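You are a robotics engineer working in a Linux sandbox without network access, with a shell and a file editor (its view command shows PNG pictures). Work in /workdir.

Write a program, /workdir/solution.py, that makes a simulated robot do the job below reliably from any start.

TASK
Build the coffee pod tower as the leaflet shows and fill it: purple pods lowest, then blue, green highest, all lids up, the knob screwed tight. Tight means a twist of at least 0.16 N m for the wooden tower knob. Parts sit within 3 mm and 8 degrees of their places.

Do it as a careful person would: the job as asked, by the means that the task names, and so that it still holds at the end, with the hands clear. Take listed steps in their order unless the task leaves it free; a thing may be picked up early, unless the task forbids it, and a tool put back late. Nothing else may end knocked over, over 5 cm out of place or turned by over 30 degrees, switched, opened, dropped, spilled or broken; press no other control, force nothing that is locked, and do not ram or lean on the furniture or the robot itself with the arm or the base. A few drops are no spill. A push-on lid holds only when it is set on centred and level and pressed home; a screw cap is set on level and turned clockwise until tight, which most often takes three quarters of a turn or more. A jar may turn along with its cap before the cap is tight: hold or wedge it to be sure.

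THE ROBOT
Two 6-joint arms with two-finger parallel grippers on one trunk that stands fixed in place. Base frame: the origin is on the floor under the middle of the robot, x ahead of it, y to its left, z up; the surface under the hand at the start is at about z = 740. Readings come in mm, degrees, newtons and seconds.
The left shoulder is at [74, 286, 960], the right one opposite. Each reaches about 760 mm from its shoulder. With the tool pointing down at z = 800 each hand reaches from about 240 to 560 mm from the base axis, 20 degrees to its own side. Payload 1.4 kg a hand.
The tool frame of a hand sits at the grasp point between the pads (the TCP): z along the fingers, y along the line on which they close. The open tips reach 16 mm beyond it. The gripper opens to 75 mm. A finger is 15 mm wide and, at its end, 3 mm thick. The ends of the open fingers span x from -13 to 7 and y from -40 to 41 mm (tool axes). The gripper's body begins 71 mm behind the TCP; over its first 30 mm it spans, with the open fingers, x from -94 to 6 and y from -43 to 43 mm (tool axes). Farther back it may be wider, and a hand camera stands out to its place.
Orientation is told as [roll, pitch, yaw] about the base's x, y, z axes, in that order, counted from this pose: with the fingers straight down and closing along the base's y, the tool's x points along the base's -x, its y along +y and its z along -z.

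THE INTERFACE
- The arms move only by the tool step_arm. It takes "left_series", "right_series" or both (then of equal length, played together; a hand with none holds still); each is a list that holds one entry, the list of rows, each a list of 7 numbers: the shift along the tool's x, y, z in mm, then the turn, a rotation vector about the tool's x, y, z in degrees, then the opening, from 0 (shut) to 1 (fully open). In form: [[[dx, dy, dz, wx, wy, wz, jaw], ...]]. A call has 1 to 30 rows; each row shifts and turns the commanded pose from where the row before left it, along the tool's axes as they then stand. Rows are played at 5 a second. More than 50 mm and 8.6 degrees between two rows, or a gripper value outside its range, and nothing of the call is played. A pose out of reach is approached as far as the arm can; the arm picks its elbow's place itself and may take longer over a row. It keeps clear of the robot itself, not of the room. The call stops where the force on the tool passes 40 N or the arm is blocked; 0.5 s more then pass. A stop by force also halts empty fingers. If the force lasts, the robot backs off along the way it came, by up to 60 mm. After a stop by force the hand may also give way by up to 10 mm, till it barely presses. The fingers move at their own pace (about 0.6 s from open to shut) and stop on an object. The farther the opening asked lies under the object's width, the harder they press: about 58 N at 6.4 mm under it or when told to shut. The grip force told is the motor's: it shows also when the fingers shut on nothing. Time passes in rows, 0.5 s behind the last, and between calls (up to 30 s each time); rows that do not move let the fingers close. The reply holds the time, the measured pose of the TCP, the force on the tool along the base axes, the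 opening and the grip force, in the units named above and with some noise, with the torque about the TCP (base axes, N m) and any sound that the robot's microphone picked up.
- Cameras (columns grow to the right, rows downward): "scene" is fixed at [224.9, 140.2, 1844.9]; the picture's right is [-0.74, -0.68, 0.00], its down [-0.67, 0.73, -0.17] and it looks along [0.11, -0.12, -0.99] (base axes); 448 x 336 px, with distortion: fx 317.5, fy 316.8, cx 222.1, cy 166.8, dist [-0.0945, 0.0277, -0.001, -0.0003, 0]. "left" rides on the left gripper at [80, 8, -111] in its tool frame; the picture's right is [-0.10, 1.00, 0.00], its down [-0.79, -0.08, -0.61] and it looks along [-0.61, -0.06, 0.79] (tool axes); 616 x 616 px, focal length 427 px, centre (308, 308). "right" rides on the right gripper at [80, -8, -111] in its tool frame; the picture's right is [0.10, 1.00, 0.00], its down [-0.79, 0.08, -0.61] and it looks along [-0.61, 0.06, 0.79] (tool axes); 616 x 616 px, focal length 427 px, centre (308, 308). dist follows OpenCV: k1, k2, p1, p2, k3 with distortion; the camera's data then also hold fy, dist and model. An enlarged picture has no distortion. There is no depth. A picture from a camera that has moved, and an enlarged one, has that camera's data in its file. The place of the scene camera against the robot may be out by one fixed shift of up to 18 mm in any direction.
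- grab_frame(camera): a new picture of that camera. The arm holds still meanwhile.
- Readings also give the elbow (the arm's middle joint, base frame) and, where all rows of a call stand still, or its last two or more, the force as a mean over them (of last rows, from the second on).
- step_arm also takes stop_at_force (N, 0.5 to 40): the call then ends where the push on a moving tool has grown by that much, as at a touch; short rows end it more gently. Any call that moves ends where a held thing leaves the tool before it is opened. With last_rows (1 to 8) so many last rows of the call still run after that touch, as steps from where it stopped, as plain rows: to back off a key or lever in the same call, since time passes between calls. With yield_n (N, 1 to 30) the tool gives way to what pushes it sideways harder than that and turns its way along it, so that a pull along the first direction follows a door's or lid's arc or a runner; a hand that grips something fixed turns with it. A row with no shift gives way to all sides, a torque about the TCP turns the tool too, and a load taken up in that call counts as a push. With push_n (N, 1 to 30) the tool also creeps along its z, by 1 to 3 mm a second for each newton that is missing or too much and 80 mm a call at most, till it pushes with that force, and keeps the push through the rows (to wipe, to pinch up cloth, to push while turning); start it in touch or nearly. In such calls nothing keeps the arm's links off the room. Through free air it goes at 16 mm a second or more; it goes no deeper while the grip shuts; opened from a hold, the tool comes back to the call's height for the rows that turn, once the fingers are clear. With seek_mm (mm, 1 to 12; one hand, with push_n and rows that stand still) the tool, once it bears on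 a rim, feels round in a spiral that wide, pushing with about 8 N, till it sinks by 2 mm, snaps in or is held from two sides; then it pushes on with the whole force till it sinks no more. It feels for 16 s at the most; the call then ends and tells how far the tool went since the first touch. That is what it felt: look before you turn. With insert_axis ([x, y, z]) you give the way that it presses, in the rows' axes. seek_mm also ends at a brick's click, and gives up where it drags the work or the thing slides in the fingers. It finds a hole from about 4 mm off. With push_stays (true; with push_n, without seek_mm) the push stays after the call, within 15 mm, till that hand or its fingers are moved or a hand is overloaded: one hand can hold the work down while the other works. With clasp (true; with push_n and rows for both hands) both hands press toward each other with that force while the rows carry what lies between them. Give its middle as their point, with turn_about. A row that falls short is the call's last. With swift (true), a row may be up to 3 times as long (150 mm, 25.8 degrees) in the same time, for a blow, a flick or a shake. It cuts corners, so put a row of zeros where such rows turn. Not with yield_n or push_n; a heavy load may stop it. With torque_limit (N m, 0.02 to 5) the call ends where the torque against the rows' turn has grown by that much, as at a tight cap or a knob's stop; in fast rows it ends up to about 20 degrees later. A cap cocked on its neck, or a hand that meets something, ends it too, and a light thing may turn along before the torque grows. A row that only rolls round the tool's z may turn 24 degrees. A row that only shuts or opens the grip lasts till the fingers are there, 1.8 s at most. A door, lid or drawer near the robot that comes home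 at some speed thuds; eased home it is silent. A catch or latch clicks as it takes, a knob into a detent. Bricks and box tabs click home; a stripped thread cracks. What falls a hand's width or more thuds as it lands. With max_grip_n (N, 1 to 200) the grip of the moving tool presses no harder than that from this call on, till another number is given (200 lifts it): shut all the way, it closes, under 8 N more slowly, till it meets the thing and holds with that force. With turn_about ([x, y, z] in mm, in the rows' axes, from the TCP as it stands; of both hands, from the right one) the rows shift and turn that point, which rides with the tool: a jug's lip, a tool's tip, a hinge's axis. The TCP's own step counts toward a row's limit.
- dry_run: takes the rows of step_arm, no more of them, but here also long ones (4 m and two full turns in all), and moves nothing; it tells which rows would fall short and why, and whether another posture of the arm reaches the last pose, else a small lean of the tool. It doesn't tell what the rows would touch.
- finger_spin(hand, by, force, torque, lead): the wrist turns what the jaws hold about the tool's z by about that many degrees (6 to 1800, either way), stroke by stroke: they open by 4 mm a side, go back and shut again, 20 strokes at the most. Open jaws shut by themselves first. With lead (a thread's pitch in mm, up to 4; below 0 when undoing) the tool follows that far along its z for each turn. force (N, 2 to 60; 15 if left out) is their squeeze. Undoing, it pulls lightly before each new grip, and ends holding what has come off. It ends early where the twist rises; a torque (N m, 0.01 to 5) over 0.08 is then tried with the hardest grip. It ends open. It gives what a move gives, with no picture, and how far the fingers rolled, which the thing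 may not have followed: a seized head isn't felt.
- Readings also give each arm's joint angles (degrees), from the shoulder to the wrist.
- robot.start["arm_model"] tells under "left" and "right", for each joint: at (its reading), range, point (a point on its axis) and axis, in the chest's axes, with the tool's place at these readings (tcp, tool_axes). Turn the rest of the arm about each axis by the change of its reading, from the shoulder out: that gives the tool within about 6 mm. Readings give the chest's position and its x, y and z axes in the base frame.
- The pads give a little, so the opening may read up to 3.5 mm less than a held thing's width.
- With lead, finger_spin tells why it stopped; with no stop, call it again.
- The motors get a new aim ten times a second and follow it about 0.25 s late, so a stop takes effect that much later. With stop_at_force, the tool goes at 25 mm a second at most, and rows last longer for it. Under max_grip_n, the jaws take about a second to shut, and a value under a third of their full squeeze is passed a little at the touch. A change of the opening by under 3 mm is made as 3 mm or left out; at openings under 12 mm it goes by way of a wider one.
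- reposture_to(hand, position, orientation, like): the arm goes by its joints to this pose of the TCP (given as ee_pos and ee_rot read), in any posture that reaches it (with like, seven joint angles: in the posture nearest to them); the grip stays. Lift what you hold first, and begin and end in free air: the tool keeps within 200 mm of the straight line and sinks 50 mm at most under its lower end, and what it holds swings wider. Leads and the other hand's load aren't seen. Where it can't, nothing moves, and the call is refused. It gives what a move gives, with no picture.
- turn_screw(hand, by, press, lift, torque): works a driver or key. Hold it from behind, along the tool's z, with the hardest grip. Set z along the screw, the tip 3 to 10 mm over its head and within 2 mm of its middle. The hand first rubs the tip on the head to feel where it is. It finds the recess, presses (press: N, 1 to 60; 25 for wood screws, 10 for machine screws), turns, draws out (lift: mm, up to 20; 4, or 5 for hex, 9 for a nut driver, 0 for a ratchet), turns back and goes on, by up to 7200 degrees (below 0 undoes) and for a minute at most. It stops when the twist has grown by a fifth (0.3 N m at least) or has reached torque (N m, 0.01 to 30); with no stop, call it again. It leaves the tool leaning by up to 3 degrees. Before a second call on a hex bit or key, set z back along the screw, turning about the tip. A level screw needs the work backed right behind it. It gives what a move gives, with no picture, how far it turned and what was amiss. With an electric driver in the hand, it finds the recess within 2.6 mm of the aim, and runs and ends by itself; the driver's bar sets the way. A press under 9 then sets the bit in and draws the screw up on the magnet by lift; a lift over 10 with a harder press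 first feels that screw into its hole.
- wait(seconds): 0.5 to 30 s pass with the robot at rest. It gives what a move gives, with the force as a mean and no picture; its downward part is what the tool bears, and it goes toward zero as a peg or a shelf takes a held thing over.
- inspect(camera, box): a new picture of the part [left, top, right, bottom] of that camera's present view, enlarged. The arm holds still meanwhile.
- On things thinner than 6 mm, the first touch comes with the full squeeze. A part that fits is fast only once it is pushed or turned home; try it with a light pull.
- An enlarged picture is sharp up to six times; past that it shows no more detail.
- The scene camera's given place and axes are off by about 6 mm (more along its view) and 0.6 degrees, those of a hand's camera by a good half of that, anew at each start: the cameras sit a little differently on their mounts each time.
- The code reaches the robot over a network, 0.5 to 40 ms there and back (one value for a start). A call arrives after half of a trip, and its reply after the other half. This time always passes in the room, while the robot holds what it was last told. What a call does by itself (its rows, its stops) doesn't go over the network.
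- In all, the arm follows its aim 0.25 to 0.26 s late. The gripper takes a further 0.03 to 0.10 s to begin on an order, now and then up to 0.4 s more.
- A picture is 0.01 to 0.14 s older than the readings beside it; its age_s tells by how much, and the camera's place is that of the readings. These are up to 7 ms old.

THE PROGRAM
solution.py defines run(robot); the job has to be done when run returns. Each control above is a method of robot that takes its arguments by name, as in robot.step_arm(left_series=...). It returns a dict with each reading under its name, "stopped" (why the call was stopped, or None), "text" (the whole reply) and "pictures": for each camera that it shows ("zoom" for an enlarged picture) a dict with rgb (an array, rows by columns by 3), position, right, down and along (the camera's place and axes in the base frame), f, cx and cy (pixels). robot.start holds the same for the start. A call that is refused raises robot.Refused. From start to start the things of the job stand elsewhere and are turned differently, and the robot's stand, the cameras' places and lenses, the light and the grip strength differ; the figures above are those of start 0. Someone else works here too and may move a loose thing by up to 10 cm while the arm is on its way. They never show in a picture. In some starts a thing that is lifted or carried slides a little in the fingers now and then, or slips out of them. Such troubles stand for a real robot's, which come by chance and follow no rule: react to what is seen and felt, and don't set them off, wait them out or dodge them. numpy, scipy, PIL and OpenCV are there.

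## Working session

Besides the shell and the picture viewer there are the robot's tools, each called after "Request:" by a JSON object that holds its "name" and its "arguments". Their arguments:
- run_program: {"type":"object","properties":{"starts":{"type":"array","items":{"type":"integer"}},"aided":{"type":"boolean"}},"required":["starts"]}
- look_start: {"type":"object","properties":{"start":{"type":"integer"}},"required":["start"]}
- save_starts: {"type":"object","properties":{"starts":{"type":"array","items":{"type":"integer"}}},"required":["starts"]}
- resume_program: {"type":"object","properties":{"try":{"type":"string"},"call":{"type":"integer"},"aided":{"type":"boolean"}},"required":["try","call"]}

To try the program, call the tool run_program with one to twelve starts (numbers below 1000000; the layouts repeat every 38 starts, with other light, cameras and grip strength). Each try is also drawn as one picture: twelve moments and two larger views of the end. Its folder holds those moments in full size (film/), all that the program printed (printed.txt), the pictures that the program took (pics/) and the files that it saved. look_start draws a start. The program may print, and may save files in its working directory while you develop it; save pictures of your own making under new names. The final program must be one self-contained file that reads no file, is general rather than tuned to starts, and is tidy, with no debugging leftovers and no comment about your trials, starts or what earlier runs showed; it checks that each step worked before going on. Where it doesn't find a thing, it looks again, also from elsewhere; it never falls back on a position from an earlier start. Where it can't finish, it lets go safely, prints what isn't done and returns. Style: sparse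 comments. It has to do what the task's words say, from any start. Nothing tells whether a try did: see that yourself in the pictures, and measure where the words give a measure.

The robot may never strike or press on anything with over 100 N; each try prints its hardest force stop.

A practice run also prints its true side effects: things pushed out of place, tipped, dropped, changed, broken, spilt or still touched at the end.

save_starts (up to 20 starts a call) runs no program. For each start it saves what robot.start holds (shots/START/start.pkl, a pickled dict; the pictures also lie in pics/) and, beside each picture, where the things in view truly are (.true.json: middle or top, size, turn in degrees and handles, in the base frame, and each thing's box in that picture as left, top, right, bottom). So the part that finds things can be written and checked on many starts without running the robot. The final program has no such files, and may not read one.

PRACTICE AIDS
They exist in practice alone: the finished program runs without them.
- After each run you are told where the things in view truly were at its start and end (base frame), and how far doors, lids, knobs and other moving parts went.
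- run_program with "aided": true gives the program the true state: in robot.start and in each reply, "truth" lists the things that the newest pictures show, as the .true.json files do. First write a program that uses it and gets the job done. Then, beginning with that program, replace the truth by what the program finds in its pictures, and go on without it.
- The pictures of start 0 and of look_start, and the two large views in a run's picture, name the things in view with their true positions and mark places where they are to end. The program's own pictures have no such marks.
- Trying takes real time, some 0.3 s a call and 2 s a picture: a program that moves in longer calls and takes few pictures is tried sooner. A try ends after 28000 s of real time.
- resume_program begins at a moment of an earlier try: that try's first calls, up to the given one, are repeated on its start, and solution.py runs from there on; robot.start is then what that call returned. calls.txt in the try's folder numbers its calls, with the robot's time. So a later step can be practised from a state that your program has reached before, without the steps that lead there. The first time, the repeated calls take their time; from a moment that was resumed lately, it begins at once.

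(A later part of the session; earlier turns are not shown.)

```bash
cd /workdir && cat src/c_plan.py src/d_see.py
```

```text
TABLE = 740.
PLATE, MAST = (168., 872.), (0., 0., 30., 2000.)
# Outlines as (radius, height) from the bottom up.
SHAPE = {
    'pod': [(18, 0), (20.3, 22), (25.5, 45)],
    'sleeve': [(10, 0), (10, 20), (10, 40)],
    'washer': [(13, 0), (13, 8)],
    'knob': [(9, 0), (9, 5), (16.8, 13), (17.2, 23.5), (13.7, 30)],
    'tier': [(74, 0), (74, 13), (11.2, 22)],
    'foot': [(74, 0), (74, 10), (13, 16), (6, 17), (7, 200), (3, 222)],
}


class Thing:
    def __init__(self, kind, p, R=np.eye(3), colour=None):
        self.kind, self.p, self.R, self.colour = kind, np.array(p, float), R, colour
        self.height = SHAPE[kind][-1][1]
        self.radius = max(r for r, _ in SHAPE[kind])

    def __str__(self):
        return f'{self.colour} {self.kind}' if self.colour else self.kind

    def moved(self, p, R=None):
        return Thing(self.kind, p, self.R if R is None else R, self.colour)

    def seen_from(self, p, R):
        return self.moved(R.T @ (self.p - p), R.T @ self.R)

    def set_in(self, p, R):
        return self.moved(p + R @ self.p, R @ self.R)

    def take_pose(self, other):
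        self.p, self.R = other.p, other.R

    def same(self, other):
        return self.kind == other.kind and norm(self.middle() - other.middle()) < max(.7 * self.radius, 14)

    def lean(self):
        return deg(np.arccos(np.clip(self.R[2, 2], -1, 1)))

    def fallen(self):
        return self.lean() > 12 and self.kind not in ('tier', 'foot')

    def point(self, h):
        return self.p + h * self.R[:, 2]

    def middle(self):
        return self.point(self.height / 2)

    def flipped(self):
        return self.moved(self.point(self.height), self.R * [1, -1, -1])

    def laid(self, p, R):
        """The thing turned like this, with its middle over p and its lowest point level with p."""
        thing = self.moved(0 * UP, R)
        return thing.moved(p - at(thing.middle(), thing.skin()[:, 2].min()))

    def skin(self):
        rings = [r * heading(np.linspace(0, 360, int(r / 2) + 6, endpoint=False)) + h * UP for r, h in SHAPE[self.kind]]
        return self.p + np.concatenate(rings) @ self.R.T

    def solids(self):
        """Upright cylinders (x, y, radius, top) that hold the thing."""
        if self.lean() < 12:
            return [(*self.p[:2], r, self.p[2] + h) for r, h in SHAPE[self.kind][1:]]
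        middle, skin = self.middle(), self.skin()
        return [(*middle[:2], apart(skin, middle).max(), skin[:, 2].max())]


def block(*spans, step=9.):
    """Points over the faces of a box."""
    sides = [np.linspace(a, b, int((b - a) / step) + 2) for a, b in spans]
    points = np.stack(np.meshgrid(*sides, indexing='ij'), -1)
    outer = np.ones(points.shape[:3], bool)
    outer[1:-1, 1:-1, 1:-1] = False
    return points[outer]


def hand_points(opening, side):
    """Points of the fingers and of the rest of the hand, in the tool's axes."""
    fingers = []
    for z in np.linspace(16, -60, 10):
        back = np.interp(z, [-52, -38, 16], [-95, -60, -5])
        thick = np.interp(z, [-50, 16], [27, 3])
        for x in np.linspace(back, 7, int((7 - back) / 9) + 2):
            fingers += [(x, s * (opening / 2 + y), z) for s in (-1, 1) for y in (0, thick)]
    wide = max(46, opening / 2 + 28)
    body = [block((-95, 8), (-wide, wide), (-86, -64), step=11), block((-95, -16), (-28, 28), (-150, -100), step=22),
            block((8, 70), (4 * side - 8, 4 * side + 8), (-126, -118), step=11),
            block((69, 103), (8 * side - 15, 8 * side + 15), (-138, -104), step=11)]
    return np.array(fingers), np.concatenate(body)


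def gap(points, solids, radius=0.):
    """Least distance from each set of points to the cylinders."""
    points = points.astype(np.float32)
    least = np.full(points.shape[:-2], 60.)
    low, high = points.reshape(-1, 3).min(0) - 60 - radius, points.reshape(-1, 3).max(0) + 60 + radius
    for x, y, r, top in np.float32(solids):
        if top > low[2] and low[0] - r < x < high[0] + r and low[1] - r < y < high[1] + r:
            out, over = np.hypot(points[..., 0] - x, points[..., 1] - y) - r, points[..., 2] - top
            d = np.where((out > 0) & (over > 0), np.hypot(out, over), np.maximum(out, over))
            least = np.minimum(least, d.min(-1) - radius)
    return least


def over_plate(points):
    """Least distance from each set of points to the plate that carries the arms."""
    ahead, over = points[..., 0] - PLATE[0], points[..., 2] - PLATE[1]
    return np.where((ahead > 0) & (over > 0), np.hypot(ahead, over), np.maximum(ahead, over)).min(-1)


def pose(stance):
    """A stance is the TCP's x, y, z with the tool's yaw and tilt."""
    return stance[..., :3], aim(stance[..., 3], stance[..., 4])


def stances(p, point, yaw, tilt):
    """Stances that bring this point of the tool to p."""
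    yaw, tilt = np.broadcast_arrays(np.array(yaw, float), np.array(tilt, float))
    tcp = p - (aim(yaw, tilt) @ np.array(point, float)[..., None])[..., 0]
    return np.concatenate([tcp, yaw[..., None], tilt[..., None]], -1)


def lifted(stance, dz):
    return stance + np.array([0, 0, dz, 0, 0])


class Planner(Arm):
    rear = np.inf

    def __init__(self, robot, name):
        super().__init__(robot, name)
        self.shunned = []

    def stance(self):
        p, R = self.tool(self.goal)
        yaw = bearing(R[:, 1]) - 90
        return np.array([*p, wrap(yaw), deg(np.arctan2(-R[:, 2] @ heading(yaw), -R[2, 2]))])

    def polar(self, s):
        a = bearing(s[..., :3] - self.base)
        return np.stack([a, apart(s, self.base), s[..., 2], wrap(s[..., 3] - a), s[..., 4]], -1)

    def unpolar(self, c):
        c = np.asarray(c, float)
        xy = self.base[:2] + c[..., 1:2] * heading(c[..., 0])[..., :2]
        return np.concatenate([xy, np.stack([c[..., 2], c[..., 0] + c[..., 3], c[..., 4]], -1)], -1)

    def reach(self, stances):
        with np.errstate(invalid='ignore'):
            return slack(self.solve(*pose(stances)))

    def room(self, stances, solids, opening, moving=False):
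        """Clearance of the arm at each stance; on the move also of the load, and from low things that may have been moved."""
        p, R = pose(stances)
        fingers, body = hand_points(opening, self.side)
        if moving and self.load:
            fingers = np.concatenate([fingers, self.load.skin()])
        hand = np.concatenate([fingers, body])
        points = p[..., None, :] + hand @ np.swapaxes(R, -1, -2)
        _, _, joints, W = forward(self.base, np.nan_to_num(inverse(self.base, p, R)))
        elbow, knuckle, wrist = (joints[..., k, :] for k in (1, 2, 3))
        links = [wrist + W @ [x, 0, 10] for x in (0, 30, 58)] + [knuckle + t * (elbow - knuckle) for t in np.arange(0, .9, .12)]
        ground = points[..., moving | (hand[:, 2] < -30), 2].min(-1) - TABLE - (38 if moving else 14)
        leaflet = (self.rear + .6 * (points[..., 2] - TABLE) - points[..., 0]).min(-1)
        links, solids = np.stack(links, -2), [*solids, MAST]
        column = (*self.base[:2], 80, self.base[2] + 30)
        return np.min([gap(points, solids + [column]), gap(links, solids, 42.), over_plate(points), over_plate(links) - 42, ground, leaflet], 0)

    def rate(self, options, solids, opening, rise, extra=0.):
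        """Cost and index of the best of these stances from which the hand can go straight up by rise."""
        cost = np.full(len(options), np.inf)
        reach = np.minimum(self.reach(options), self.reach(lifted(options, rise)))
        good = reach > 4
        if good.any():
            room = np.min([self.room(lifted(options[good], dz), solids, opening) for dz in np.linspace(0, rise, 3)], 0)
            cost[good] = np.where(room > 3, 20 / np.clip(room, 3, 20), np.inf) + 15 / np.minimum(reach[good], 25)
            _, radius, _, twist, tilt = self.polar(options).T
            cost += extra + np.square((radius - 360) / 150) + np.square(twist / 80) + np.abs(tilt + 10) / 60
            for stance, penalty in self.shunned:
                cost[(apart(options, stance) < 15) & (np.abs(wrap(options[:, 3] - stance[3])) < 25)] += penalty
        return cost.min(), cost.argmin()

    def viewpoint(self, p, solids, twist=0., tilt=0., distance=190.):
        """A free stance from which the camera sees p, as near as may be to the wishes."""
        twists, tilts, distances = (part.ravel() for part in np.meshgrid(np.arange(-120, 121, 15), np.arange(-40, 21, 10), (170, 200, 240, 290, 350, 420)))
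        points = self.lens()[0] + distances[:, None] * [-.34, 0, .94]
        options = stances(p, points, bearing(p - self.base) + twists, tilts)
        order = np.argsort(np.abs(twists - twist) / 30 + np.abs(tilts - tilt) / 10 + np.abs(distances - distance) / 40)
        options = options[order][self.reach(options[order]) > 6]
        for k in range(0, len(options), 25):
            for stance in options[k:k + 25][self.room(options[k:k + 25], solids, self.opening(), True) > 22]:
                return stance
        raise Trouble('no place to look from')

    def length(self, a, b):
        d = a - b
        return norm(np.stack([rad(d[..., 0]) * (a[..., 1] + b[..., 1]) / 2, d[..., 1], d[..., 2], 3 * d[..., 3], 4 * d[..., 4]], -1), axis=-1)

    def between(self, a, b, step):
        return self.unpolar(a + np.linspace(0, 1, int(self.length(a, b) / step) + 2)[:, None] * (b - a))

    def route(self, start, end, solids):
        """Polar corner points of a short, clear way between two stances."""
        opening = max(self.opening(), 75 * self.jaw)
        ends = np.array([start, end])
        a, b = self.polar(ends)
        room, reach = self.room(ends, solids, opening, True), self.reach(ends)

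        def clear(stances):
            away = norm(stances[:, None, :3] - ends[:, :3], axis=-1)
            return ((self.reach(stances) > np.minimum(1.5, (reach - 1 + .03 * away).min(1)))
                    & (self.room(stances, solids, opening, True) > np.minimum(margin, (room - 1.5 + .2 * away).min(1))))

        def free(one, other):
            return all(clear(self.between(one, other, step)).all() for step in (45, 8))

        rungs = [(r, z, keep) for z in (max(a[2], b[2]) + 10, 930, 1000, 1030) for r, keep in ((900, 1), (390, 1), (290, .3))]
        ladder = [[c[0], min(c[1], r), max(c[2], z), c[3] * keep, c[4] * keep] for c in (a, b) for r, z, keep in rungs]
        rng = np.random.default_rng(0)
        t = rng.choice([0, 0, .25, .5, .75, 1, 1], (200, 1))
        vias = a + t * (b - a) + rng.uniform([-20, -200, -30, -40, -25], [20, 50, 220, 40, 10], (200, 5)) * rng.uniform(.2, 1, (200, 1))
        for margin, count, rounds in ((16, 0, 300), (16, 100, 900), (9, 200, 1500)):
            if free(a, b):
                return [a, b]
            nodes = np.unique(np.concatenate([ladder, vias[:count]]), axis=0)
            nodes = np.concatenate([[a, b], nodes[clear(self.unpolar(nodes))]])
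            cost, checked = self.length(nodes[:, None], nodes[None]) + 50, set()
            for _ in range(rounds):
                total, before = dijkstra(cost, indices=0, return_predecessors=True)
                if np.isinf(total[1]):
                    break
                way = [1]
                while way[0] != 0:
                    way.insert(0, before[way[0]])
                for i, j in sorted(zip(way, way[1:]), key=min):
                    if (i, j) not in checked and not free(nodes[i], nodes[j]):
                        cost[i, j] = cost[j, i] = np.inf
                        break
                    checked.add((i, j))
                else:
                    return nodes[way]
        self.shunned.append((end, np.inf))
        raise Trouble('there is no clear way')

    def travel(self, stance, solids, step=32.):
        way = self.route(self.stance(), stance, solids)
        path = []
        for a, b in zip(way, way[1:]):
            q = self.solve(*pose(self.between(a, b, step)[1:]))
            path += [*q, q[-1]]
        path = [np.clip(q, LOW + .01, HIGH - .01) for q in path if slack(q) > -20]
        self.lag = np.zeros(6)
        self.shunned.append((stance, 3))
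        self.play(path)
        self.shunned.pop()


AREA = np.array([[130., -580.], [790., 840.]])
HUES = {'purple': 277., 'blue': 211., 'green': 138.}
RISE, FALL, EDGE, RIDGE = range(4)
SEAT, DISC, RING, PRINT = 50.1, 4., 12.8, 20.35
TIP, POST = TABLE + 222, 9.9
ROUND = heading(np.arange(0, 360, 5))
# Radius and height of the circle by which each kind is spotted.
MARK = {'pod': (PRINT, 45), 'sleeve': (8.75, 40), 'washer': (13, 5), 'knob': (16.5, 21), 'disc': (74, 4), 'ring': (21.3, RING)}
# Circles on which a kind's colour is read, and its range of hue, saturation and value.
PAINT = {
    'pod': ((17, 18, 23), 45, (100, .07, .3), (310, 1, 1)),
    'sleeve': ((8.75,), 40, (0, 0, .45), (360, .42, 1)),
    'washer': ((7, 9, 11), 8, (32, .35, .25), (66, 1, 1)),
    'knob': ((4, 8, 12), 30, (4, .17, .12), (34, .8, .72)),
    'tier': ((28, 40, 52, 64), DISC, (0, 0, 0), (360, .3, .62)),
    'foot': ((28, 40, 52, 64), 9, (0, 0, 0), (360, .3, .62)),
}
# How far a fit may shift (mm) and turn (degrees) a thing that stands on the table.
LOOSE = {
    'pod': (3, 3, .5, 1, 1, .01), 'sleeve': (3, 3, .15, .3, .3, .01), 'washer': (3, 3, .15, .7, .7, .01),
    'knob': (3, 3, .15, 3, 3, .01), 'tier': (3, 3, .5, .1, .1, 5), 'foot': (3, 3, .3, .05, .05, .01),
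}
CLOSE = {kind: (4, 4, 1.5) + spread[3:] for kind, spread in LOOSE.items()} | {'tier': (4, 4, 2, .4, .4, 4)}
# The same for a thing that lies anyhow: when it's first seen, and later on.
TUMBLED, LEANING = (5, 5, 4, 10, 10, 10), (3, 3, 1, 3, 3, 4)


def seats(tier, h=0.):
    return tier.p + (SEAT * heading(np.arange(45, 360, 90)) + h * UP) @ tier.R.T


def lathe(profile):
    return np.concatenate([r * ROUND + h * UP for r, h in profile])


def contour(thing, eye):
    """Points, tangents, outward directions and sorts of the edges that show from eye, in the thing's frame."""
    eye = (eye - thing.p) @ thing.R
    parts = []

    def circle(middle, r, count, sort, side=0):
        out = heading(np.arange(count) * 360 / count)
        facing = out @ (eye - middle) / max(eye[2] - middle[2], apart(eye, middle))
        keep = (eye[2] > middle[2] + .15 * apart(eye, middle)) & ((facing > .25) if side > 0 else (facing < -.12) if side else np.ones(count, bool))
        parts.append((middle + r * out[keep], np.cross(UP, out[keep]), out[keep], np.full(keep.sum(), sort)))

    def flanks(middle, r, heights):
        if apart(eye, middle) > max(eye[2], 2 * r):
            out = np.repeat(heading(bearing(eye - middle) + deg(np.arccos(r / apart(eye, middle))) * np.array([1, -1])), len(heights), 0)
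            parts.append((middle + r * out + np.tile(heights, 2)[:, None] * UP, 0 * out + UP, out, np.full(len(out), RISE)))

    def flatten(points):
        rays = (points - eye) @ np.linalg.svd((thing.height / 2 * UP - eye)[None])[2].T
        return np.float32(rays[:, 1:] / np.abs(rays[:, :1]))

    def outline(profile, count, sort, beside=None):
< truncated lines 318-421 >
...elf.free, hull, 0)
            cv2.polylines(self.free, [hull], True, 0, 2 * margin)

    def project(self, points):
        local = (points - self.p) @ self.R
        return self.f * local[..., :2] / np.maximum(local[..., 2:], 1) + self.c

    def ray(self, uv):
        """Unit direction in the camera's axes."""
        ray = np.append((uv - self.c) / self.f, 1)
        return ray / norm(ray)

    def sample(self, uv, image=None):
        uv = np.float32(uv).reshape(-1, uv.shape[-2], 2)
        return cv2.remap(self.image if image is None else image, uv, None, cv2.INTER_LINEAR)

    def shows(self, points):
        return self.sample(self.project(points), self.free)[0] > .99

    def flat(self, low, high, step):
        """The picture laid onto the level rectangle from low to high, and where that is good."""
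        K = np.array([[self.f, 0, self.c[0]], [0, self.f, self.c[1]], [0, 0, 1]])
        H = K @ self.R.T @ np.array([[step, 0, 0], [0, step, 0], low - self.p]).T
        size = tuple(int(n) for n in (high - low)[:2] / step)
        image, free = (cv2.warpPerspective(layer, H, size, flags=cv2.INTER_LINEAR | cv2.WARP_INVERSE_MAP) for layer in (self.image, self.free))
        x, y = np.ogrid[:size[0], :size[1]]
        ahead = H[2, 0] * x + H[2, 1] * y + H[2, 2] > 0
        near = np.hypot(low[0] + step * x - self.p[0], low[1] + step * y - self.p[1]) < 1.9 * (self.p[2] - low[2])
        return image, (free > .99) & (ahead & near).T

    def spot(self, kind, base=TABLE + 2, near=None, within=120., least=.42):
        """Places at which the round mark of an upright thing of this kind seems to show, the best first."""
        radius, height = MARK[kind]
        step = 2.5 if kind == 'disc' else 1.4 if radius > 12 else 1.
        grid = np.stack(np.meshgrid(*(np.arange(a, b, 20) for a, b in AREA.T), base + height), -1).reshape(-1, 3)
        grid = grid[self.shows(grid) & (apart(grid, self.p) < 1.8 * (self.p[2] - base - height))]
        if near is not None:
            grid = grid[apart(grid, near) < within + radius + 15]
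        if not len(grid):
            return []
        low, high = grid.min(0) - [30, 30, 0], grid.max(0) + 30
        image, valid = self.flat(low, high, step)
        red, green, blue = np.moveaxis(np.log(image + 10), -1, 0)
        if kind in ('pod', 'sleeve', 'ring'):
            score = votes(np.minimum(np.minimum(red, green), blue), valid, radius / step, 1.2, .012, True)
        elif kind == 'washer':
            score = votes(green - blue, valid, radius / step, 1.5, .05)
        else:
            score = votes(-red - green, valid, radius / step, 1.6, .09)
        size = int(radius / step) | 1
        rows, columns = np.nonzero((score > least) & (score == cv2.dilate(score, np.ones((size, size), np.uint8))))
        found = [(score[i, j], at(low + [step * j, step * i, 0], base)) for i, j in zip(rows, columns)]
        return [p for _, p in sorted(found, key=lambda f: -f[0]) if near is None or apart(p, near) < within][:30]

    def covered(self, points, owner):
        """Which of the owner's points lie behind other things."""
        hidden = np.zeros(len(points), bool)
        for thing in self.things:
            if thing.same(owner) or apart(thing.p, owner.p) > thing.radius + owner.radius + apart(owner.p, self.p):
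                continue
            radii, heights = np.transpose(SHAPE[thing.kind])
            h = np.arange(1, thing.height + .1, 3.5)
            local, eye = (points - thing.p) @ thing.R, (self.p - thing.p) @ thing.R
            t = (h - local[:, 2:]) / (eye[2] - local[:, 2:])
            off = np.hypot(*(local[:, k:k + 1] + t * (eye[k] - local[:, k:k + 1]) for k in (0, 1)))
            hidden |= ((t > .01) & (t < 1) & (off < np.interp(h, heights, radii) + 1)).any(1)
        return hidden

    def edges(self, thing, reach):
        """The thing's contour points, and for each the nearest strong edge across it."""
        local, along, out, sort = contour(thing, self.p)
        points = thing.p + local @ thing.R.T
        uv = self.project(points)
        normal = (self.project(points + .1 * along @ thing.R.T) - uv)[:, ::-1] * [1, -1]
        normal /= norm(normal, axis=1, keepdims=True) + 1e-9
        normal *= np.sign(((self.project(points + .1 * out @ thing.R.T) - uv) * normal).sum(1, keepdims=True))
        t = np.arange(-reach - 2.5, reach + 2.51, .5)
        lines = uv[:, None] + t[:, None] * normal[:, None]
        colours, free = self.sample(lines), self.sample(lines, self.free) > .99
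        shown = free[:, len(t) // 2 - 4:len(t) // 2 + 5].all(1) & ~self.covered(points, thing)
        slope, white = colours[:, 7:-3] - colours[:, 3:-7], colours.min(2)
        ridge = 2 * white[:, 5:-5] - white[:, :-10] - white[:, 10:]
        reply = np.choose(sort[:, None], [slope.mean(2), -slope.mean(2), norm(slope, axis=2) / 1.7, ridge]) * free[:, 5:-5]
        t, each = t[5:-5], np.arange(len(uv))
        peaks = np.where((reply[:, 1:-1] >= reply[:, :-2]) & (reply[:, 1:-1] > reply[:, 2:]), reply[:, 1:-1], 0)
        k = (peaks * np.exp(-(t[1:-1] / reach) ** 2)).argmax(1) + 1
        a, b, c = (reply[each, k + d] for d in (-1, 0, 1))
        offset = t[k] + np.clip(.25 * (a - c) / np.minimum(a - 2 * b + c, -1e-6), -.5, .5)
        return points, uv + offset[:, None] * normal, normal, shown, shown & (peaks[each, k - 1] > 4.5), offset, sort

    def pull(self, points, found, normal):
        """How far the points miss the edges found for them, and how that changes as they move."""
        seen = (points - self.p) @ self.R
        slopes = self.f * np.c_[normal / seen[:, 2:], -(normal * seen[:, :2]).sum(1) / seen[:, 2] ** 2] @ self.R.T
        return ((self.project(points) - found) * normal).sum(1), slopes

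    def fit(self, things, spread, reaches=(5, 3, 2), others=()):
        """The things moved as one onto their edges; spread tells how far they may shift (mm) and turn (degrees)."""
        pivot, moved = things[-1].middle() if things[-1].fallen() else things[-1].point(things[-1].height), np.zeros(6)
        weights = np.diag(1 / np.square(np.array(spread, float)))

        def placed():
            R = spin(moved[3:])
            return [thing.moved(pivot + moved[:3] + R @ (thing.p - pivot), R @ thing.R) for thing in things]

        for reach in reaches:
            seen = []
            for view in (self, *others):
                points, found, normal, _, good, _, sort = (np.concatenate(part) for part in zip(*(view.edges(thing, reach) for thing in placed())))
                if good.sum() >= 8:
                    seen.append((view, (points[good] - pivot - moved[:3]) @ spin(moved[3:]), found[good], normal[good], np.where(sort[good] == EDGE, 1., 2.5)))
            for _ in range(4 * bool(seen)):
                A, b = weights, weights @ moved
                for view, local, found, normal, trust in seen:
                    arms = local @ spin(moved[3:]).T
                    miss, pull = view.pull(pivot + moved[:3] + arms, found, normal)
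                    slopes = np.c_[pull, rad(np.cross(arms, pull))]
                    weight = trust / (1 + (miss / (reach / 4)) ** 2)
                    A, b = A + slopes.T @ (slopes * weight[:, None]), b + slopes.T @ (weight * miss)
                moved -= np.linalg.solve(A, b)
        return placed()

    def hue(self, thing):
        """The thing's hue in the picture, or None if its colour doesn't suit its kind."""
        radii, height, low, high = PAINT[thing.kind]
        points = thing.p + np.concatenate([r * heading(np.arange(0, 360, 15)) + height * UP for r in radii]) @ thing.R.T
        if thing.fallen():
            points = thing.middle() + thing.radius * (.4 * UP + .25 * ROUND) + np.linspace(-.2, .2, len(ROUND))[:, None] * thing.height * thing.R[:, 2]
        colours = self.sample(self.project(points))[0][self.shows(points) & ~self.covered(points, thing)]
        if len(colours) > 5:
            hsv = cv2.cvtColor(np.median(colours, 0)[None, None] / 255, cv2.COLOR_RGB2HSV)[0, 0]
            if (hsv >= low).all() and (hsv <= high).all():
                return hsv[0]

    def colour(self, thing):
        hue = self.hue(thing)
        if thing.kind == 'pod' and hue is not None:
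            return min(HUES, key=lambda name: abs(HUES[name] - hue))

    def match(self, thing, painted=True):
        """The share of the thing's contour that is in view, and how well that part agrees with the picture."""
        _, _, _, shown, good, offset, sort = self.edges(thing, 3)
        hit = good & (np.abs(offset) < .9)
        share = np.mean([hit[sort == k].sum() / max(shown[sort == k].sum(), 8) for k in np.unique(sort)])
        sight = self.p - thing.point(thing.height)
        return shown.mean(), share * (not painted or sight[2] < .42 * norm(sight) or self.hue(thing) is not None)

    def follow(self, thing, spread, tries=((7, 4, 2), (15, 11, 7, 4, 3, 2)), painted=True):
        """The thing where it shows near its expected place, with the share in view and the match."""
        results = [(thing, 0., 0.)]
        for reaches in tries:
            if results[-1][2] < .7 and self.shows(thing.skin()).any():
                fitted, = self.fit([thing], spread, reaches)
                results.append((fitted, *self.match(fitted, painted)))
        return max(results[::-1], key=lambda result: result[2])

    def post(self, foot, low):
        """The level direction across the line of sight, and how far along it the post shows beside its place."""
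        across = np.cross(UP, foot.p - self.p) / apart(foot.p, self.p)
        offsets, heights = np.arange(-26, 26.1, .2), np.arange(max(low + 6, TIP - 110), TIP - 33)
        uv = self.project(at(foot.p, 0) + offsets[:, None] * across + heights[:, None, None] * UP)
        strip, free = self.sample(uv), self.sample(uv, self.free) > .99
        free = free[:, 3:] & free[:, :-3]
        edges = (np.sqrt(norm(strip[:, 3:] - strip[:, :-3], axis=2)) * free).sum(0) / np.maximum(free.sum(0), 12)
        offsets, sides = offsets[:-3] + .3, np.abs(across @ foot.R)
        halves = 4.35 * sides.sum() + .6 * sides.max() + np.arange(-.3, .31, .1)
        pairs = np.array([[np.interp(offsets + s * half, offsets, edges, 0, 0) for s in (-1, 1)] for half in halves])
        scores = (pairs.min(1) + .3 * pairs.max(1)).max(0) / 1.3
        if scores.max() < 1.5 * np.median(edges[free.any(0)]):
            raise Trouble('the post does not show')
        return across, offsets[scores.argmax()]

    def guesses(self, kind, base, near, within):
        if kind not in ('tier', 'foot'):
            return [Thing(kind, p) for p in self.spot(kind, base, near, within)]
        found = []
        for p in self.spot('disc', base, near, within):
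            if self.hue(Thing(kind, p)) is not None:
                rings = [ring for ring in self.spot('ring', base, p, 58, .5) if apart(ring, p) > 42]
                if kind == 'tier' and len(rings) > 1:
                    yaw = bearing(heading(4 * bearing(np.array(rings[:4]) - p)).sum(0)) / 4 - 45
                    found.append(Thing(kind, p, turn(2, rad(yaw))))
                elif kind == 'foot' and len(rings) < 2:
                    found.append(Thing(kind, p))
        return found

    def find(self, kind, base=TABLE + 2, near=None, within=120.):
        """The upright things of this kind that clearly show."""
        spread = LOOSE[kind] if self.arm.fitted else (6, 6, 12, 4, 4, 5)
        found = []
        for guess in self.guesses(kind, base, near, within):
            if self.hue(guess) is not None:
                thing, = self.fit([guess], spread)
                seen, share = self.match(thing)
                if seen > .45 and share > .66 and all(apart(thing.p, other.p) > thing.radius for other in found):
                    thing.colour = self.colour(thing)
                    found.append(thing)
        return found

    def tumbled(self, model, ground):
        """Guesses, with their scores, at a thing like the model that lies anyhow over one of the ground's points."""
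        if model.kind in ('tier', 'foot'):
            guesses = [guess for rise in (2, 12, 25) for guess in self.guesses(model.kind, TABLE + rise, None, 0)]
            return [(guess, .6) for guess in guesses if apart(ground, guess.p).min() < 5 and not any(map(guess.same, self.things))]
        gy, gx = np.gradient(cv2.GaussianBlur(np.log(self.image + 10), (0, 0), 1.), axis=(0, 1))
        grain = np.dstack([(gx * gx - gy * gy).sum(2), (2 * gx * gy).sum(2)])
        grain *= self.free[..., None] / (norm(grain, axis=2, keepdims=True) + .002)
        for thing in self.things:
            for uv in np.int32(self.project(thing.p + contour(thing, self.p)[0] @ thing.R.T)).tolist():
                cv2.circle(grain, uv, 3, (0, 0), -1)
        grain = cv2.GaussianBlur(grain, (0, 0), 2.5)
        hsv = cv2.cvtColor(self.image / 255, cv2.COLOR_RGB2HSV)
        paint = self.free * (cv2.inRange(hsv, *PAINT[model.kind][2:]) > 0)
        if model.colour:
            paint *= np.abs(hsv[..., 0] - HUES[model.colour]) < 38
        ground = ground[apart(ground, self.p) < np.minimum(1.3 * (self.p[2] - ground[:, 2]), 350)]
        if len(ground):
            ground = ground[self.sample(self.project(ground + model.radius * UP), cv2.blur(paint, (15, 15)))[0] > .3]
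        cells = np.unique(ground // [90, 90, 30], axis=0, return_inverse=True)[1].ravel()
        angles = [(0, 0), (0, 180)] + [(yaw, lean) for lean in (45, 85) for yaw in range(0, 360, 15)]
        poses = [model.laid(0 * UP, turn(2, rad(yaw)) @ turn(1, rad(lean))) for yaw, lean in angles]
        scores = np.zeros((len(ground), len(poses)))
        for cell in np.unique(cells):
            places = ground[cells == cell]
            middle = places.mean(0)
            for k, thing in enumerate(poses):
                points, along = (part @ thing.R.T for part in contour(thing, self.p - middle)[:2])
                points = points + thing.p
                uv = self.project(middle + points)
                angle = 2 * bearing(self.project(middle + points + .1 * along) - uv)
                hits = -(self.sample(self.project(places[:, None] + points), grain) * heading(angle)[:, :2]).sum(2)
                quarters = [hits[:, part].mean(1) for part in np.array_split(np.argsort(bearing(uv - uv.mean(0))), 4)]
                scores[cells == cell, k] = (hits.mean(1) + np.min(quarters, 0)) / 2
        guesses, axes = [], np.array([thing.R[:, 2] for thing in poses])
        while len(guesses) < 24 and scores.max(initial=0) > .1:
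            i, k = np.unravel_index(scores.argmax(), scores.shape)
            thing, _, share = self.follow(poses[k].moved(poses[k].p + ground[i]), TUMBLED, [(9, 6, 4, 3, 2)])
            guesses.append((thing, scores[i, k] + share / 2 * (self.colour(thing) == model.colour)))
            scores[np.ix_(apart(ground, ground[i]) < 9, axes @ axes[k] > .3)] = 0
        return sorted(guesses, key=lambda guess: -guess[1])
```

```bash
cd /workdir && sed -n 1,430p src/f_job.py
```

```text
# How a part is held: the height on it, the tool's point there, opening, force, the part's width and the tool's tilts.
Grasp = namedtuple('Grasp', 'height point opening force width tilts')
GRASP = {
    'pod': Grasp(43, (-2, 0, 0), 64, 12, 49.6, (0, -10, -20, -30, -40)),
    'sleeve': Grasp(33, (0, 0, 5), 36, 15, 19.1, (-20, -30, -40)),
    'washer': Grasp(2.5, (1.5, 0, 13), 44, 15, 24.8, (0, -10, -20)),
    'knob': Grasp(21, (1, 0, 4), 54, 30, 33.8, (0, -10, -20, -30)),
    'tier': Grasp(3, (7, 0, 16), 56, 200, 44.2, (-40,)),
}
# A fallen part is taken across its axis with a tilt that leaves room to swing it up.
SWINGS = (30, 25, 15, 0, -15, -30, -40, -45)
ACROSS = {
    'pod': [Grasp(43, (1, 0, 8), 64, 12, 49.6, SWINGS)],
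    'sleeve': [Grasp(height, (1, 0, 8), 36, 15, 19.1, SWINGS) for height in (9, 31)],
    'washer': [Grasp(4, (1.5, 0, 13), 44, 15, 24.8, SWINGS)],
    'knob': [Grasp(18, (1, 0, 8), 54, 30, 33.8, SWINGS)],
}
LID_DOWN = Grasp(25, (1, 0, 8), 64, 8, 39.5, SWINGS)
Plan = namedtuple('Plan', 'cost arm thing grasp stance')
YAWS = np.arange(-180, 180, 10.)
HOVER, SITE, TIGHT, PATIENCE = 50., 410., .33, 45
# Bearing, radius, twist and tilt of the first pictures, all taken from above the post.
SURVEY = [(-25, 280, 0, 0), (-52, 290, -12, 0), (-48, 400, 25, -18), (-15, 400, -25, -18), (-25, 220, 35, 5),
          (5, 280, 0, 0), (15, 400, 20, -18), (35, 300, -40, 0), (15, 220, 10, 5), (58, 250, 0, 2)]
# Outward and sideways shifts by which a part feels for its hole.
FEEL = [(0, 0), (-2.5, 0), (2.5, 0), (0, 2.2), (0, -2.2), (-4.5, 0)]
# How a load may have sunk, tipped and turned in the fingers.
SLIPS = [(0, 0, 0), (0, 0, 2.5), (0, 0, -2.5), (4, 0, 0), (0, 6, 0), (0, -6, 0), (8, 0, 0), (0, 13, 0), (0, -13, 0), (4, 8, 0), (4, -8, 0), (13, 0, 0)]
# How far a seated part may seem to be aside, too high and tipped.
SEATED = {'pod': (4, 4, 7), 'sleeve': (8, 8, 7), 'washer': (7, 6, 7), 'knob': (7, 13, 10), 'tier': (0, 0, 0)}
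# How far a fit may shift and turn a part that has been put in.
PLACED = {'pod': (3, 3, 2, 3, 3, .01), 'sleeve': (2, 2, 2, .5, .5, .01), 'washer': (2, 2, 2, .5, .5, .01),
          'knob': (2, 2, 5, 3, 3, .01), 'tier': (4, 4, 2, .3, .3, 3)}
ANGLES = [(-105, 0), (-60, 0), (-45, -30), (0, -40), (45, -30), (0, 20), (60, 0), (105, 0)]


def grips(thing):
    """Grasps with sets of stances from which the thing can be taken; within a set it comes to sit alike in the hand."""
    grasp, axis = GRASP[thing.kind], thing.R[:, 2]
    if thing.kind == 'tier':
        rings = seats(thing, grasp.height)
        yaws = bearing(thing.p - rings) + np.arange(-45, 46, 15)[:, None]
        return [(grasp, stances(rings + 2.5 * heading(yaw), grasp.point, yaw, tilt)) for yaw in yaws for tilt in grasp.tilts]
    ways = [(grasp, YAWS)]
    if thing.fallen():
        grasps = [LID_DOWN] if thing.kind == 'pod' and thing.lean() > 135 else ACROSS[thing.kind]
        sides = bearing(axis) + np.arange(-90, 270, 10).reshape(2, -1)
        ways = [(grasp, yaws[np.abs(heading(yaws + 90) @ axis) < .1]) for grasp in grasps for yaws in sides]
        if abs(axis[2]) < .3:
            by_ends = Grasp(thing.height / 2, (1, 0, 8), thing.height + 18, 10, thing.height - 1, (0, -20))
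            ways.append((by_ends, bearing(axis) + np.array([90, -90])))
    return [(grasp, stances(thing.point(grasp.height), grasp.point, yaws, tilt)) for grasp, yaws in ways for tilt in grasp.tilts]


def regrip(thing, stance):
    """The stance that matches the planned one, now that the thing's place is known better."""
    options = np.concatenate([options for _, options in grips(thing)])
    misses = norm(options[:, :3] - stance[:3], axis=1) + np.abs(wrap(options[:, 3:] - stance[3:])) @ [.5, 10]
    if misses.min() > 10:
        raise Trouble(f'the {thing} has been moved')
    return options[misses.argmin()]


def landings(load, target):
    """Stances that bring the load to the target."""
    tilt = deg(np.arctan2(load.R[0, 2], -load.R[2, 2]))
    if load.kind == 'tier':
        return stances(target.p, load.p, bearing(target.R[:, 0]) - bearing(aim(0, tilt) @ load.R[:, 0]) + np.arange(0, 360, 90), tilt)
    return stances(target.p, load.p, YAWS, tilt)


class Job:
    def __init__(self, robot):
        self.robot = robot
        self.arms = self.left, self.right = [Planner(robot, name) for name in ('left', 'right')]
        # A part that has been let go, dropped or missed is unseen till a picture shows it again.
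        self.loose, self.tower, self.unseen, self.ghosts = [], [], [], []
        self.ground = self.site = None
        self.out = list(self.arms)
        self.doubt = self.tight = False
        self.patience = PATIENCE
        self.rng = np.random.default_rng(0)

    # What is known

    def foot(self):
        return next((thing for thing in self.tower + self.loose if thing.kind == 'foot'), None)

    def solids(self, but=None):
        solids = [solid for thing in self.tower + self.loose + self.unseen if thing is not but for solid in thing.solids()]
        return solids if self.foot() else solids + [(*AREA.mean(0), 900, TIP - 4)]

    def missing(self):
        return Counter(PARTS) - Counter(str(thing) for thing in self.tower + self.loose + [arm.load for arm in self.arms])

    def due(self):
        """The parts that the tower still lacks, in their order."""
        parts = list(PARTS)
        for thing in self.tower:
            parts.remove(str(thing))
        return parts

    def top(self):
        """The highest tier, or the foot, with what stands on it."""
        return self.tower[max(k for k, thing in enumerate(self.tower) if thing.kind in ('foot', 'tier')):]

    def threaded(self, thing):
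        return bool(self.tower) and apart(thing.p, self.tower[0].p) < 12

    def places(self, name):
        """Where the next part of this name belongs."""
        top, foot, (kind, colour) = self.top(), self.tower[0], name.rpartition(' ')[::-2]
        if colour:
            return [Thing(kind, p, colour=colour) for p in seats(top[0], DISC) if all(apart(p, thing.p) > 20 for thing in top)]
        below = [thing for thing in top if thing.kind != 'pod'][-1]
        return [Thing(kind, at(foot.p, below.p[2] + (16 if below is foot else below.height)), foot.R)]

    def level(self, points):
        """Height of the highest thing under each point."""
        z = self.ground.level(points)
        for x, y, r, top in [solid for thing in self.tower + self.loose for solid in thing.solids()]:
            z = np.maximum(z, top * (r > 12) * (apart(points, [x, y]) < r))
        return z

    def floor(self):
        """Points on which a dropped thing may have come to lie."""
        points = self.ground.points.reshape(-1, 3)
        points = points[(points[:, 0] > self.ground.front - 45) & (points[:, 0] < self.ground.back + 60)]
        points[:, 2] = self.level(points)
        return points

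    def hinders(self, p, thing):
        """Whether the thing at p would be in the way of the foot or of the work at the tower."""
        foot = self.foot()
        way = np.linspace(foot.p, foot.p if self.tower else self.site, 15)
        return apart(p[..., None, :], way).min(-1) < foot.radius + thing.radius + (26 if thing.height > 30 else 6)

    # Moving and looking

    def park(self, arm):
        arm.travel(arm.unpolar([65 * arm.side, 200, 1010, 0, 0]), self.solids())
        self.out.remove(arm)

    def move(self, arm, stance):
        for other in [other for other in self.out if other is not arm]:
            self.park(other)
        self.out = [arm]
        arm.travel(stance, self.solids())

    def look(self, arm, p=None, *wishes):
        """A picture from where the arm is, or of the point p."""
        if p is not None:
            self.move(arm, arm.viewpoint(p, self.solids(), *wishes))
        arm.play([], rest=1)
        held = [arm.load.set_in(*arm.tool())] if arm.load else []
        return View(arm, self.robot.grab_frame(camera=arm.name)['pictures'][arm.name], self.tower + self.loose + held)

    def nearest(self, p):
        return min(self.arms, key=lambda arm: apart(p, arm.base))

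    def explore(self):
        survey = Survey(self.arms)
        for arm in self.arms:
            arm.anchor()
        for arm in self.arms:
            for angle, radius, twist, tilt in SURVEY:
                with suppress(Trouble):
                    self.move(arm, arm.unpolar([angle * arm.side, radius, 1000, twist * arm.side, tilt]))
                    survey.add(self.look(arm))
        survey.calibrate()
        survey.review()
        survey.calibrate()
        self.loose = survey.things()
        self.search(PARTS[:3])
        self.ground = Ground(survey.views, self.loose)
        Planner.rear = self.ground.back + 25
        for arm in self.arms[::-1]:
            things = sorted((thing for thing in self.loose if thing.kind in ('pod', 'tier')), key=lambda thing: abs(apart(thing.p, arm.base) - 340))
            for thing, angles in zip(cycle(things[:2]), ANGLES):
                with suppress(Trouble):
                    view = self.look(arm, thing.point(20), *angles, 210)
                    survey.add(view)
                    self.refresh(view)
        survey.calibrate()
        self.loose = survey.things()
        with suppress(Trouble):
            self.search(PARTS)
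        self.search(PARTS[:1])

    def fresh(self, view, name, but=None, **where):
        """Things of this name in the view that aren't on the map."""
        found = [thing for thing in view.find(name.split()[-1], **where) if str(thing) == name]
        return [thing for thing in found if not any(thing.same(other) for other in self.tower + self.loose if other is not but)
                and (not self.ground or thing.p[0] < self.ground.back + 40)]

    def refresh(self, view, wanted=None):
        """Follows up the loose things in view that have been moved, and the wanted one to the millimetre."""
        for thing in list(self.loose):
            fitted, seen, share = view.follow(thing, LEANING if thing.lean() > 4 else CLOSE[thing.kind])
            if seen > .3 and share > (.42 if thing.fallen() else .5):
                if thing is wanted:
                    thing.take_pose(fitted)
            elif seen > .5 or thing is wanted:
                view.things.remove(thing)
                found = self.fresh(view, str(thing), thing, near=thing.p, within=130)
                if found:
                    thing.take_pose(min(found, key=lambda other: apart(other.p, thing.p)))
                    thing.take_pose(view.follow(thing, CLOSE[thing.kind])[0])
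                elif thing is wanted:
                    self.lose(thing)
                    raise Trouble(f'the {thing} is not where it was')
                view.things.append(thing)

    def lose(self, thing):
        self.loose.remove(thing)
        self.unseen.append(thing)

    def sweep(self, first=()):
        """Views of these places and then of the whole table; missing parts that stand upright in them are mapped."""
        grid = [np.array([x, y, TABLE]) for k, x in enumerate((330, 530)) for y in np.arange(-400, 700, 175)[::1 - 2 * k]]
        for p in [*first, *(p + [*self.rng.uniform(-50, 50, 2), 0] for p in 2 * grid)]:
            try:
                view = self.look(self.nearest(p), p, self.rng.uniform(-45, 45), 0, 270)
            except Trouble:
                continue
            self.refresh(view)
            for name, count in self.missing().items():
                self.loose += self.fresh(view, name)[:count]
            yield view

    def search(self, names):
        views = self.sweep()
        while lacking := Counter(names) - Counter(map(str, self.loose)):
            if not next(views, None):
                raise Trouble(f'no {next(iter(lacking))} is to be found')

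    def examine(self, guess):
        """The thing as it shows from two sides, if it's there."""
        p, floor = guess.middle(), self.floor()
        views = [self.look(self.nearest(p), p, twist, -20) for twist in (50, -50)]
        found = [view.tumbled(guess, floor[apart(floor, p) < 22]) for view in views]
        if sum(guesses[0][1] for guesses in found if guesses) < .95:
            return None
        best, least = None, .55
        for thing, _ in found[0] + found[1]:
            for start in [thing] + [thing.flipped()] * (thing.kind in ('pod', 'knob')):
                fitted, = views[0].fit([start], TUMBLED, (11, 7, 4, 3, 2), views[1:])
                share = np.mean([view.follow(fitted, (1.5, 1.5, 1.5, .5, .5, .5), [(4, 3, 2)])[2] for view in views])
                if share > least and not any(map(fitted.same, self.tower + self.loose)):
                    best, least = fitted, share
        return best.flipped() if best and best.kind in ('sleeve', 'washer') and best.lean() > 90 else best

    def hunt(self, lost):
        """Looks for a part that may lie anyhow, first round the place where it was lost."""
        count, guesses, tried = self.missing()[str(lost)], [], list(self.ghosts)
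        around = lost.p + np.concatenate([[0 * UP], 60 * heading(np.arange(0, 360, 120)), 170 * heading(np.arange(30, 360, 60))])
        for k, view in enumerate(self.sweep(np.c_[around[:, :2], self.level(around)])):
            if self.missing()[str(lost)] < count:
                return
            guesses = [(guess, score) for guess, score in guesses + view.tumbled(lost, self.floor())
                       if score > .4 and all(apart(guess.middle(), p) > 15 for p in tried)]
            guess, score = max(guesses, key=lambda pair: pair[1], default=(None, 0))
            if score > .55 - .015 * k:
                tried.append(guess.middle())
                with suppress(Trouble):
                    if thing := self.examine(guess):
                        return self.loose.append(thing)
        self.ghosts = []
        self.patience -= PATIENCE / 3
        raise Trouble(f'no {lost} is to be found')

    def align(self, view, but=None):
        """How far the top of the tower seems shifted in this view; nought where it doesn't show well."""
        top = [thing for thing in self.top() if thing is not but]
        fitted = view.fit(top, (3, 3, 1.5, .05, .05, .3), (7, 4, 2))
        seen, share = np.transpose([view.match(thing) for thing in fitted])
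        return (fitted[-1].p - top[-1].p) * (seen.sum() > .3 and seen @ share > .45 * seen.sum())

    # Planning

    def entry(self, target):
        """How far above the target a part first meets what takes it."""
        return TIP - target.p[2] if self.threaded(target) else 9.

    def landing(self, arm, load, targets):
        """Cost, stance and target of the best way to set the load down."""
        ways = []
        for target in targets:
            # The post ends in the hand before a sleeve is down; from there the sleeve slides.
            short = max(TIP - 96 - target.p[2], 0) if load.kind == 'sleeve' and self.threaded(target) else 0
            options = lifted(landings(load, target), short)
            cost, k = arm.rate(options, self.solids(), GRASP[load.kind].opening, self.entry(target) - short + 22)
            ways.append((cost, lifted(options[k], -short), target))
        return min(ways, key=lambda way: way[0])

    def resting(self, arm, load, opening, spots):
        """Cost and stance with which the load is laid down: upright, nearly so, or else on its side."""
        best, ways = (np.inf, None), []
        for tilt in range(-55, 41, 5):
            R = aim(0, tilt) @ load.R
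            lean = deg(np.arccos(abs(R[2, 2]) if load.kind in ('sleeve', 'washer') else R[2, 2]))
            if lean < 17 or 70 < lean < 115 and load.height > 25:
                ways.append((lean / 4 if lean < 17 else 12 + abs(lean - 85) / 8 + abs(tilt + 10) / 15, tilt, load.laid(0 * UP, R).middle()))
        for extra, tilt, middle in sorted(ways, key=lambda way: way[0]):
            if spots and extra + 5 < best[0]:
                options = np.concatenate([stances(spot.p + middle, load.middle(), YAWS[::2], tilt) for spot in spots])
                cost, k = arm.rate(options, self.solids(), opening, HOVER, extra + np.arange(len(options)) / 100)
                best = min(best, (cost, options[k]), key=lambda way: way[0])
        return best

    def plan(self, thing, targets=None):
        """The best way to bring the thing with one grip to one of the targets, or else to any free spot."""
        best = Plan(np.inf, None, thing, None, None)
        for arm in self.arms:
            spots = targets or self.spots(thing, [arm], 110)
            for grasp, options in grips(thing):
                p, R = pose(options)
                tips = np.array([p + R @ [x, y * (grasp.opening / 2 + 2), 16] for x in (-5, 7) for y in (-1, 0, 1)])
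                rim = np.maximum(self.ground.rim(tips), 4 * (tips[..., 2] - TABLE - 13)).min(0)
                cost, k = arm.rate(options, self.solids(thing), grasp.opening, self.rise(thing), np.clip(8 - rim, 0, None) * (.5 if targets else 1.5))
                if cost < best.cost:
                    load = thing.seen_from(*pose(options[k]))
                    cost += (self.landing(arm, load, targets) if targets else self.resting(arm, load, grasp.opening, spots))[0]
                    if cost < best.cost:
                        best = Plan(cost, arm, thing, grasp, options[k])
        return best

    def rise(self, thing):
        return max(HOVER, self.entry(thing) + 22)

    def spots(self, thing, arms, room=45):
        """Free places for the thing that are handy for these arms, the best first."""
        points = self.ground.points[::3, ::3].reshape(-1, 3).copy()
        points[:, 2] = self.ground.level(points)
        radius = max(thing.radius, .7 * thing.height)
        free = np.min([apart(points, other.middle()) - other.radius for other in self.loose + self.tower if other is not thing], 0) - radius
        cost = np.clip(room - free, 0, None) / 15 + np.clip(125 + room - apart(points, self.site), 0, None) / 25
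        for arm in arms:
            cost += np.square((apart(points, arm.base) - 350) / 120)
        good = (self.ground.room(points) > radius + 8) & (free > 14) & ~self.hinders(points, thing) & (apart(points, thing.middle()) > 40)
        chosen = []
        for p in points[good][np.argsort(cost[good])]:
            if len(chosen) < 12 and all(apart(p, other.p) > 35 for other in chosen):
                chosen.append(Thing(thing.kind, p, turn(2, rad(bearing(thing.R[:, 0]))), thing.colour))
        return chosen

    def relay(self, things, targets=None):
        """A plan and a spot by way of which one of the things can get to the targets."""
        for thing in things:
            for spot in self.spots(thing, self.arms):
                if not targets or self.plan(spot, targets).arm:
                    plan = self.plan(thing, [spot])
                    if plan.arm:
                        return plan, spot
        raise Trouble('there is no way to move a part that has to go')

    # Handling

    def holds(self, arm):
        if arm.load and arm.opening() < .6 * GRASP[arm.load.kind].width:
            load, arm.load = arm.load.set_in(*arm.tool()), None
            self.unseen.append(load.moved(at(load.middle(), self.level(load.middle())), np.eye(3)))
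            self.doubt |= bool(self.tower) and apart(load.p, self.site) < 130 + load.radius
            arm.grip(40)
        return bool(arm.load)

    def keeps(self, arm):
        load = arm.load
        if not self.holds(arm):
            raise Trouble(f'the {load} has slipped out')

    def take(self, plan):
        _, arm, thing, grasp, stance = plan
        arm.grip(grasp.opening, 200)
        if thing.kind == 'tier':
            self.refresh(self.look(arm, thing.point(10), 0, -10, 200), thing)
        self.move(arm, lifted(regrip(thing, stance), HOVER))
        arm.trim(1.5, tries=2)
        self.refresh(self.look(arm), thing)
        p, R = pose(regrip(thing, stance))
        arm.shunned.append((stance, 2))
        try:
            arm.go(p + HOVER * UP, R)
            if arm.sink(p, R) > (9 if thing.fallen() else 5):
                raise Trouble(f'the fingers met something over the {thing}')
            if abs(arm.grip(0, grasp.force) - grasp.width) > 3:
                raise Trouble(f'the {thing} is not held properly')
        except Trouble:
            if thing.fallen():
                self.ghosts += [thing.middle()] * bool(arm.opening() < 3)
                self.lose(thing)
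            arm.grip(grasp.opening)
            arm.go(p + HOVER * UP, R)
            raise
        now, axes = arm.tool()
        arm.load = thing.seen_from(now + axes[:, 1] * ((p - now) @ axes[:, 1]), axes)
        self.loose.remove(thing)
        arm.go(p + self.rise(thing) * UP, R, 14)

    def gauge(self, view):
        """How the load sits in the hand, if the picture shows that."""
        arm, best, least = view.arm, None, .42
        p, R = arm.tool(view.q)
        pads = R @ GRASP[arm.load.kind].point
        for drop, tilt, yaw in SLIPS:
            if least < .68 and (arm.load.kind == 'tier' or not yaw):
                swing = turn(2, rad(yaw)) @ spin(tilt * R[:, 1])
                guess = arm.load.set_in(p + pads - swing @ pads - drop * UP, swing @ R)
                held, _, share = view.follow(guess, (3, 3, 3, 2, 2, 2), [(5, 3, 2), (10, 7, 4, 3, 2)], False)
                if share > least:
                    best, least = held.seen_from(p, R), share + .02
        return best

    def sight(self, arm, hover, target):
        """How far the post stands from its place, as it shows while the hand moves across it."""
        lines, loads = [], []
        for side in (1, -1, 0):
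            options = hover + side * np.arange(80, -1, -10)[:, None] * [*heading(hover[3] + 90), 0, 0]
            stance = options[np.argmax(arm.reach(options) > 3)]
            if lines:
                arm.go(*pose(stance))
            else:
                self.move(arm, stance)
            arm.trim(2, True, 2 - len(lines) % 2)
            self.keeps(arm)
            view = self.look(arm)
            load = self.gauge(view)
            loads += [load] * bool(load)
```

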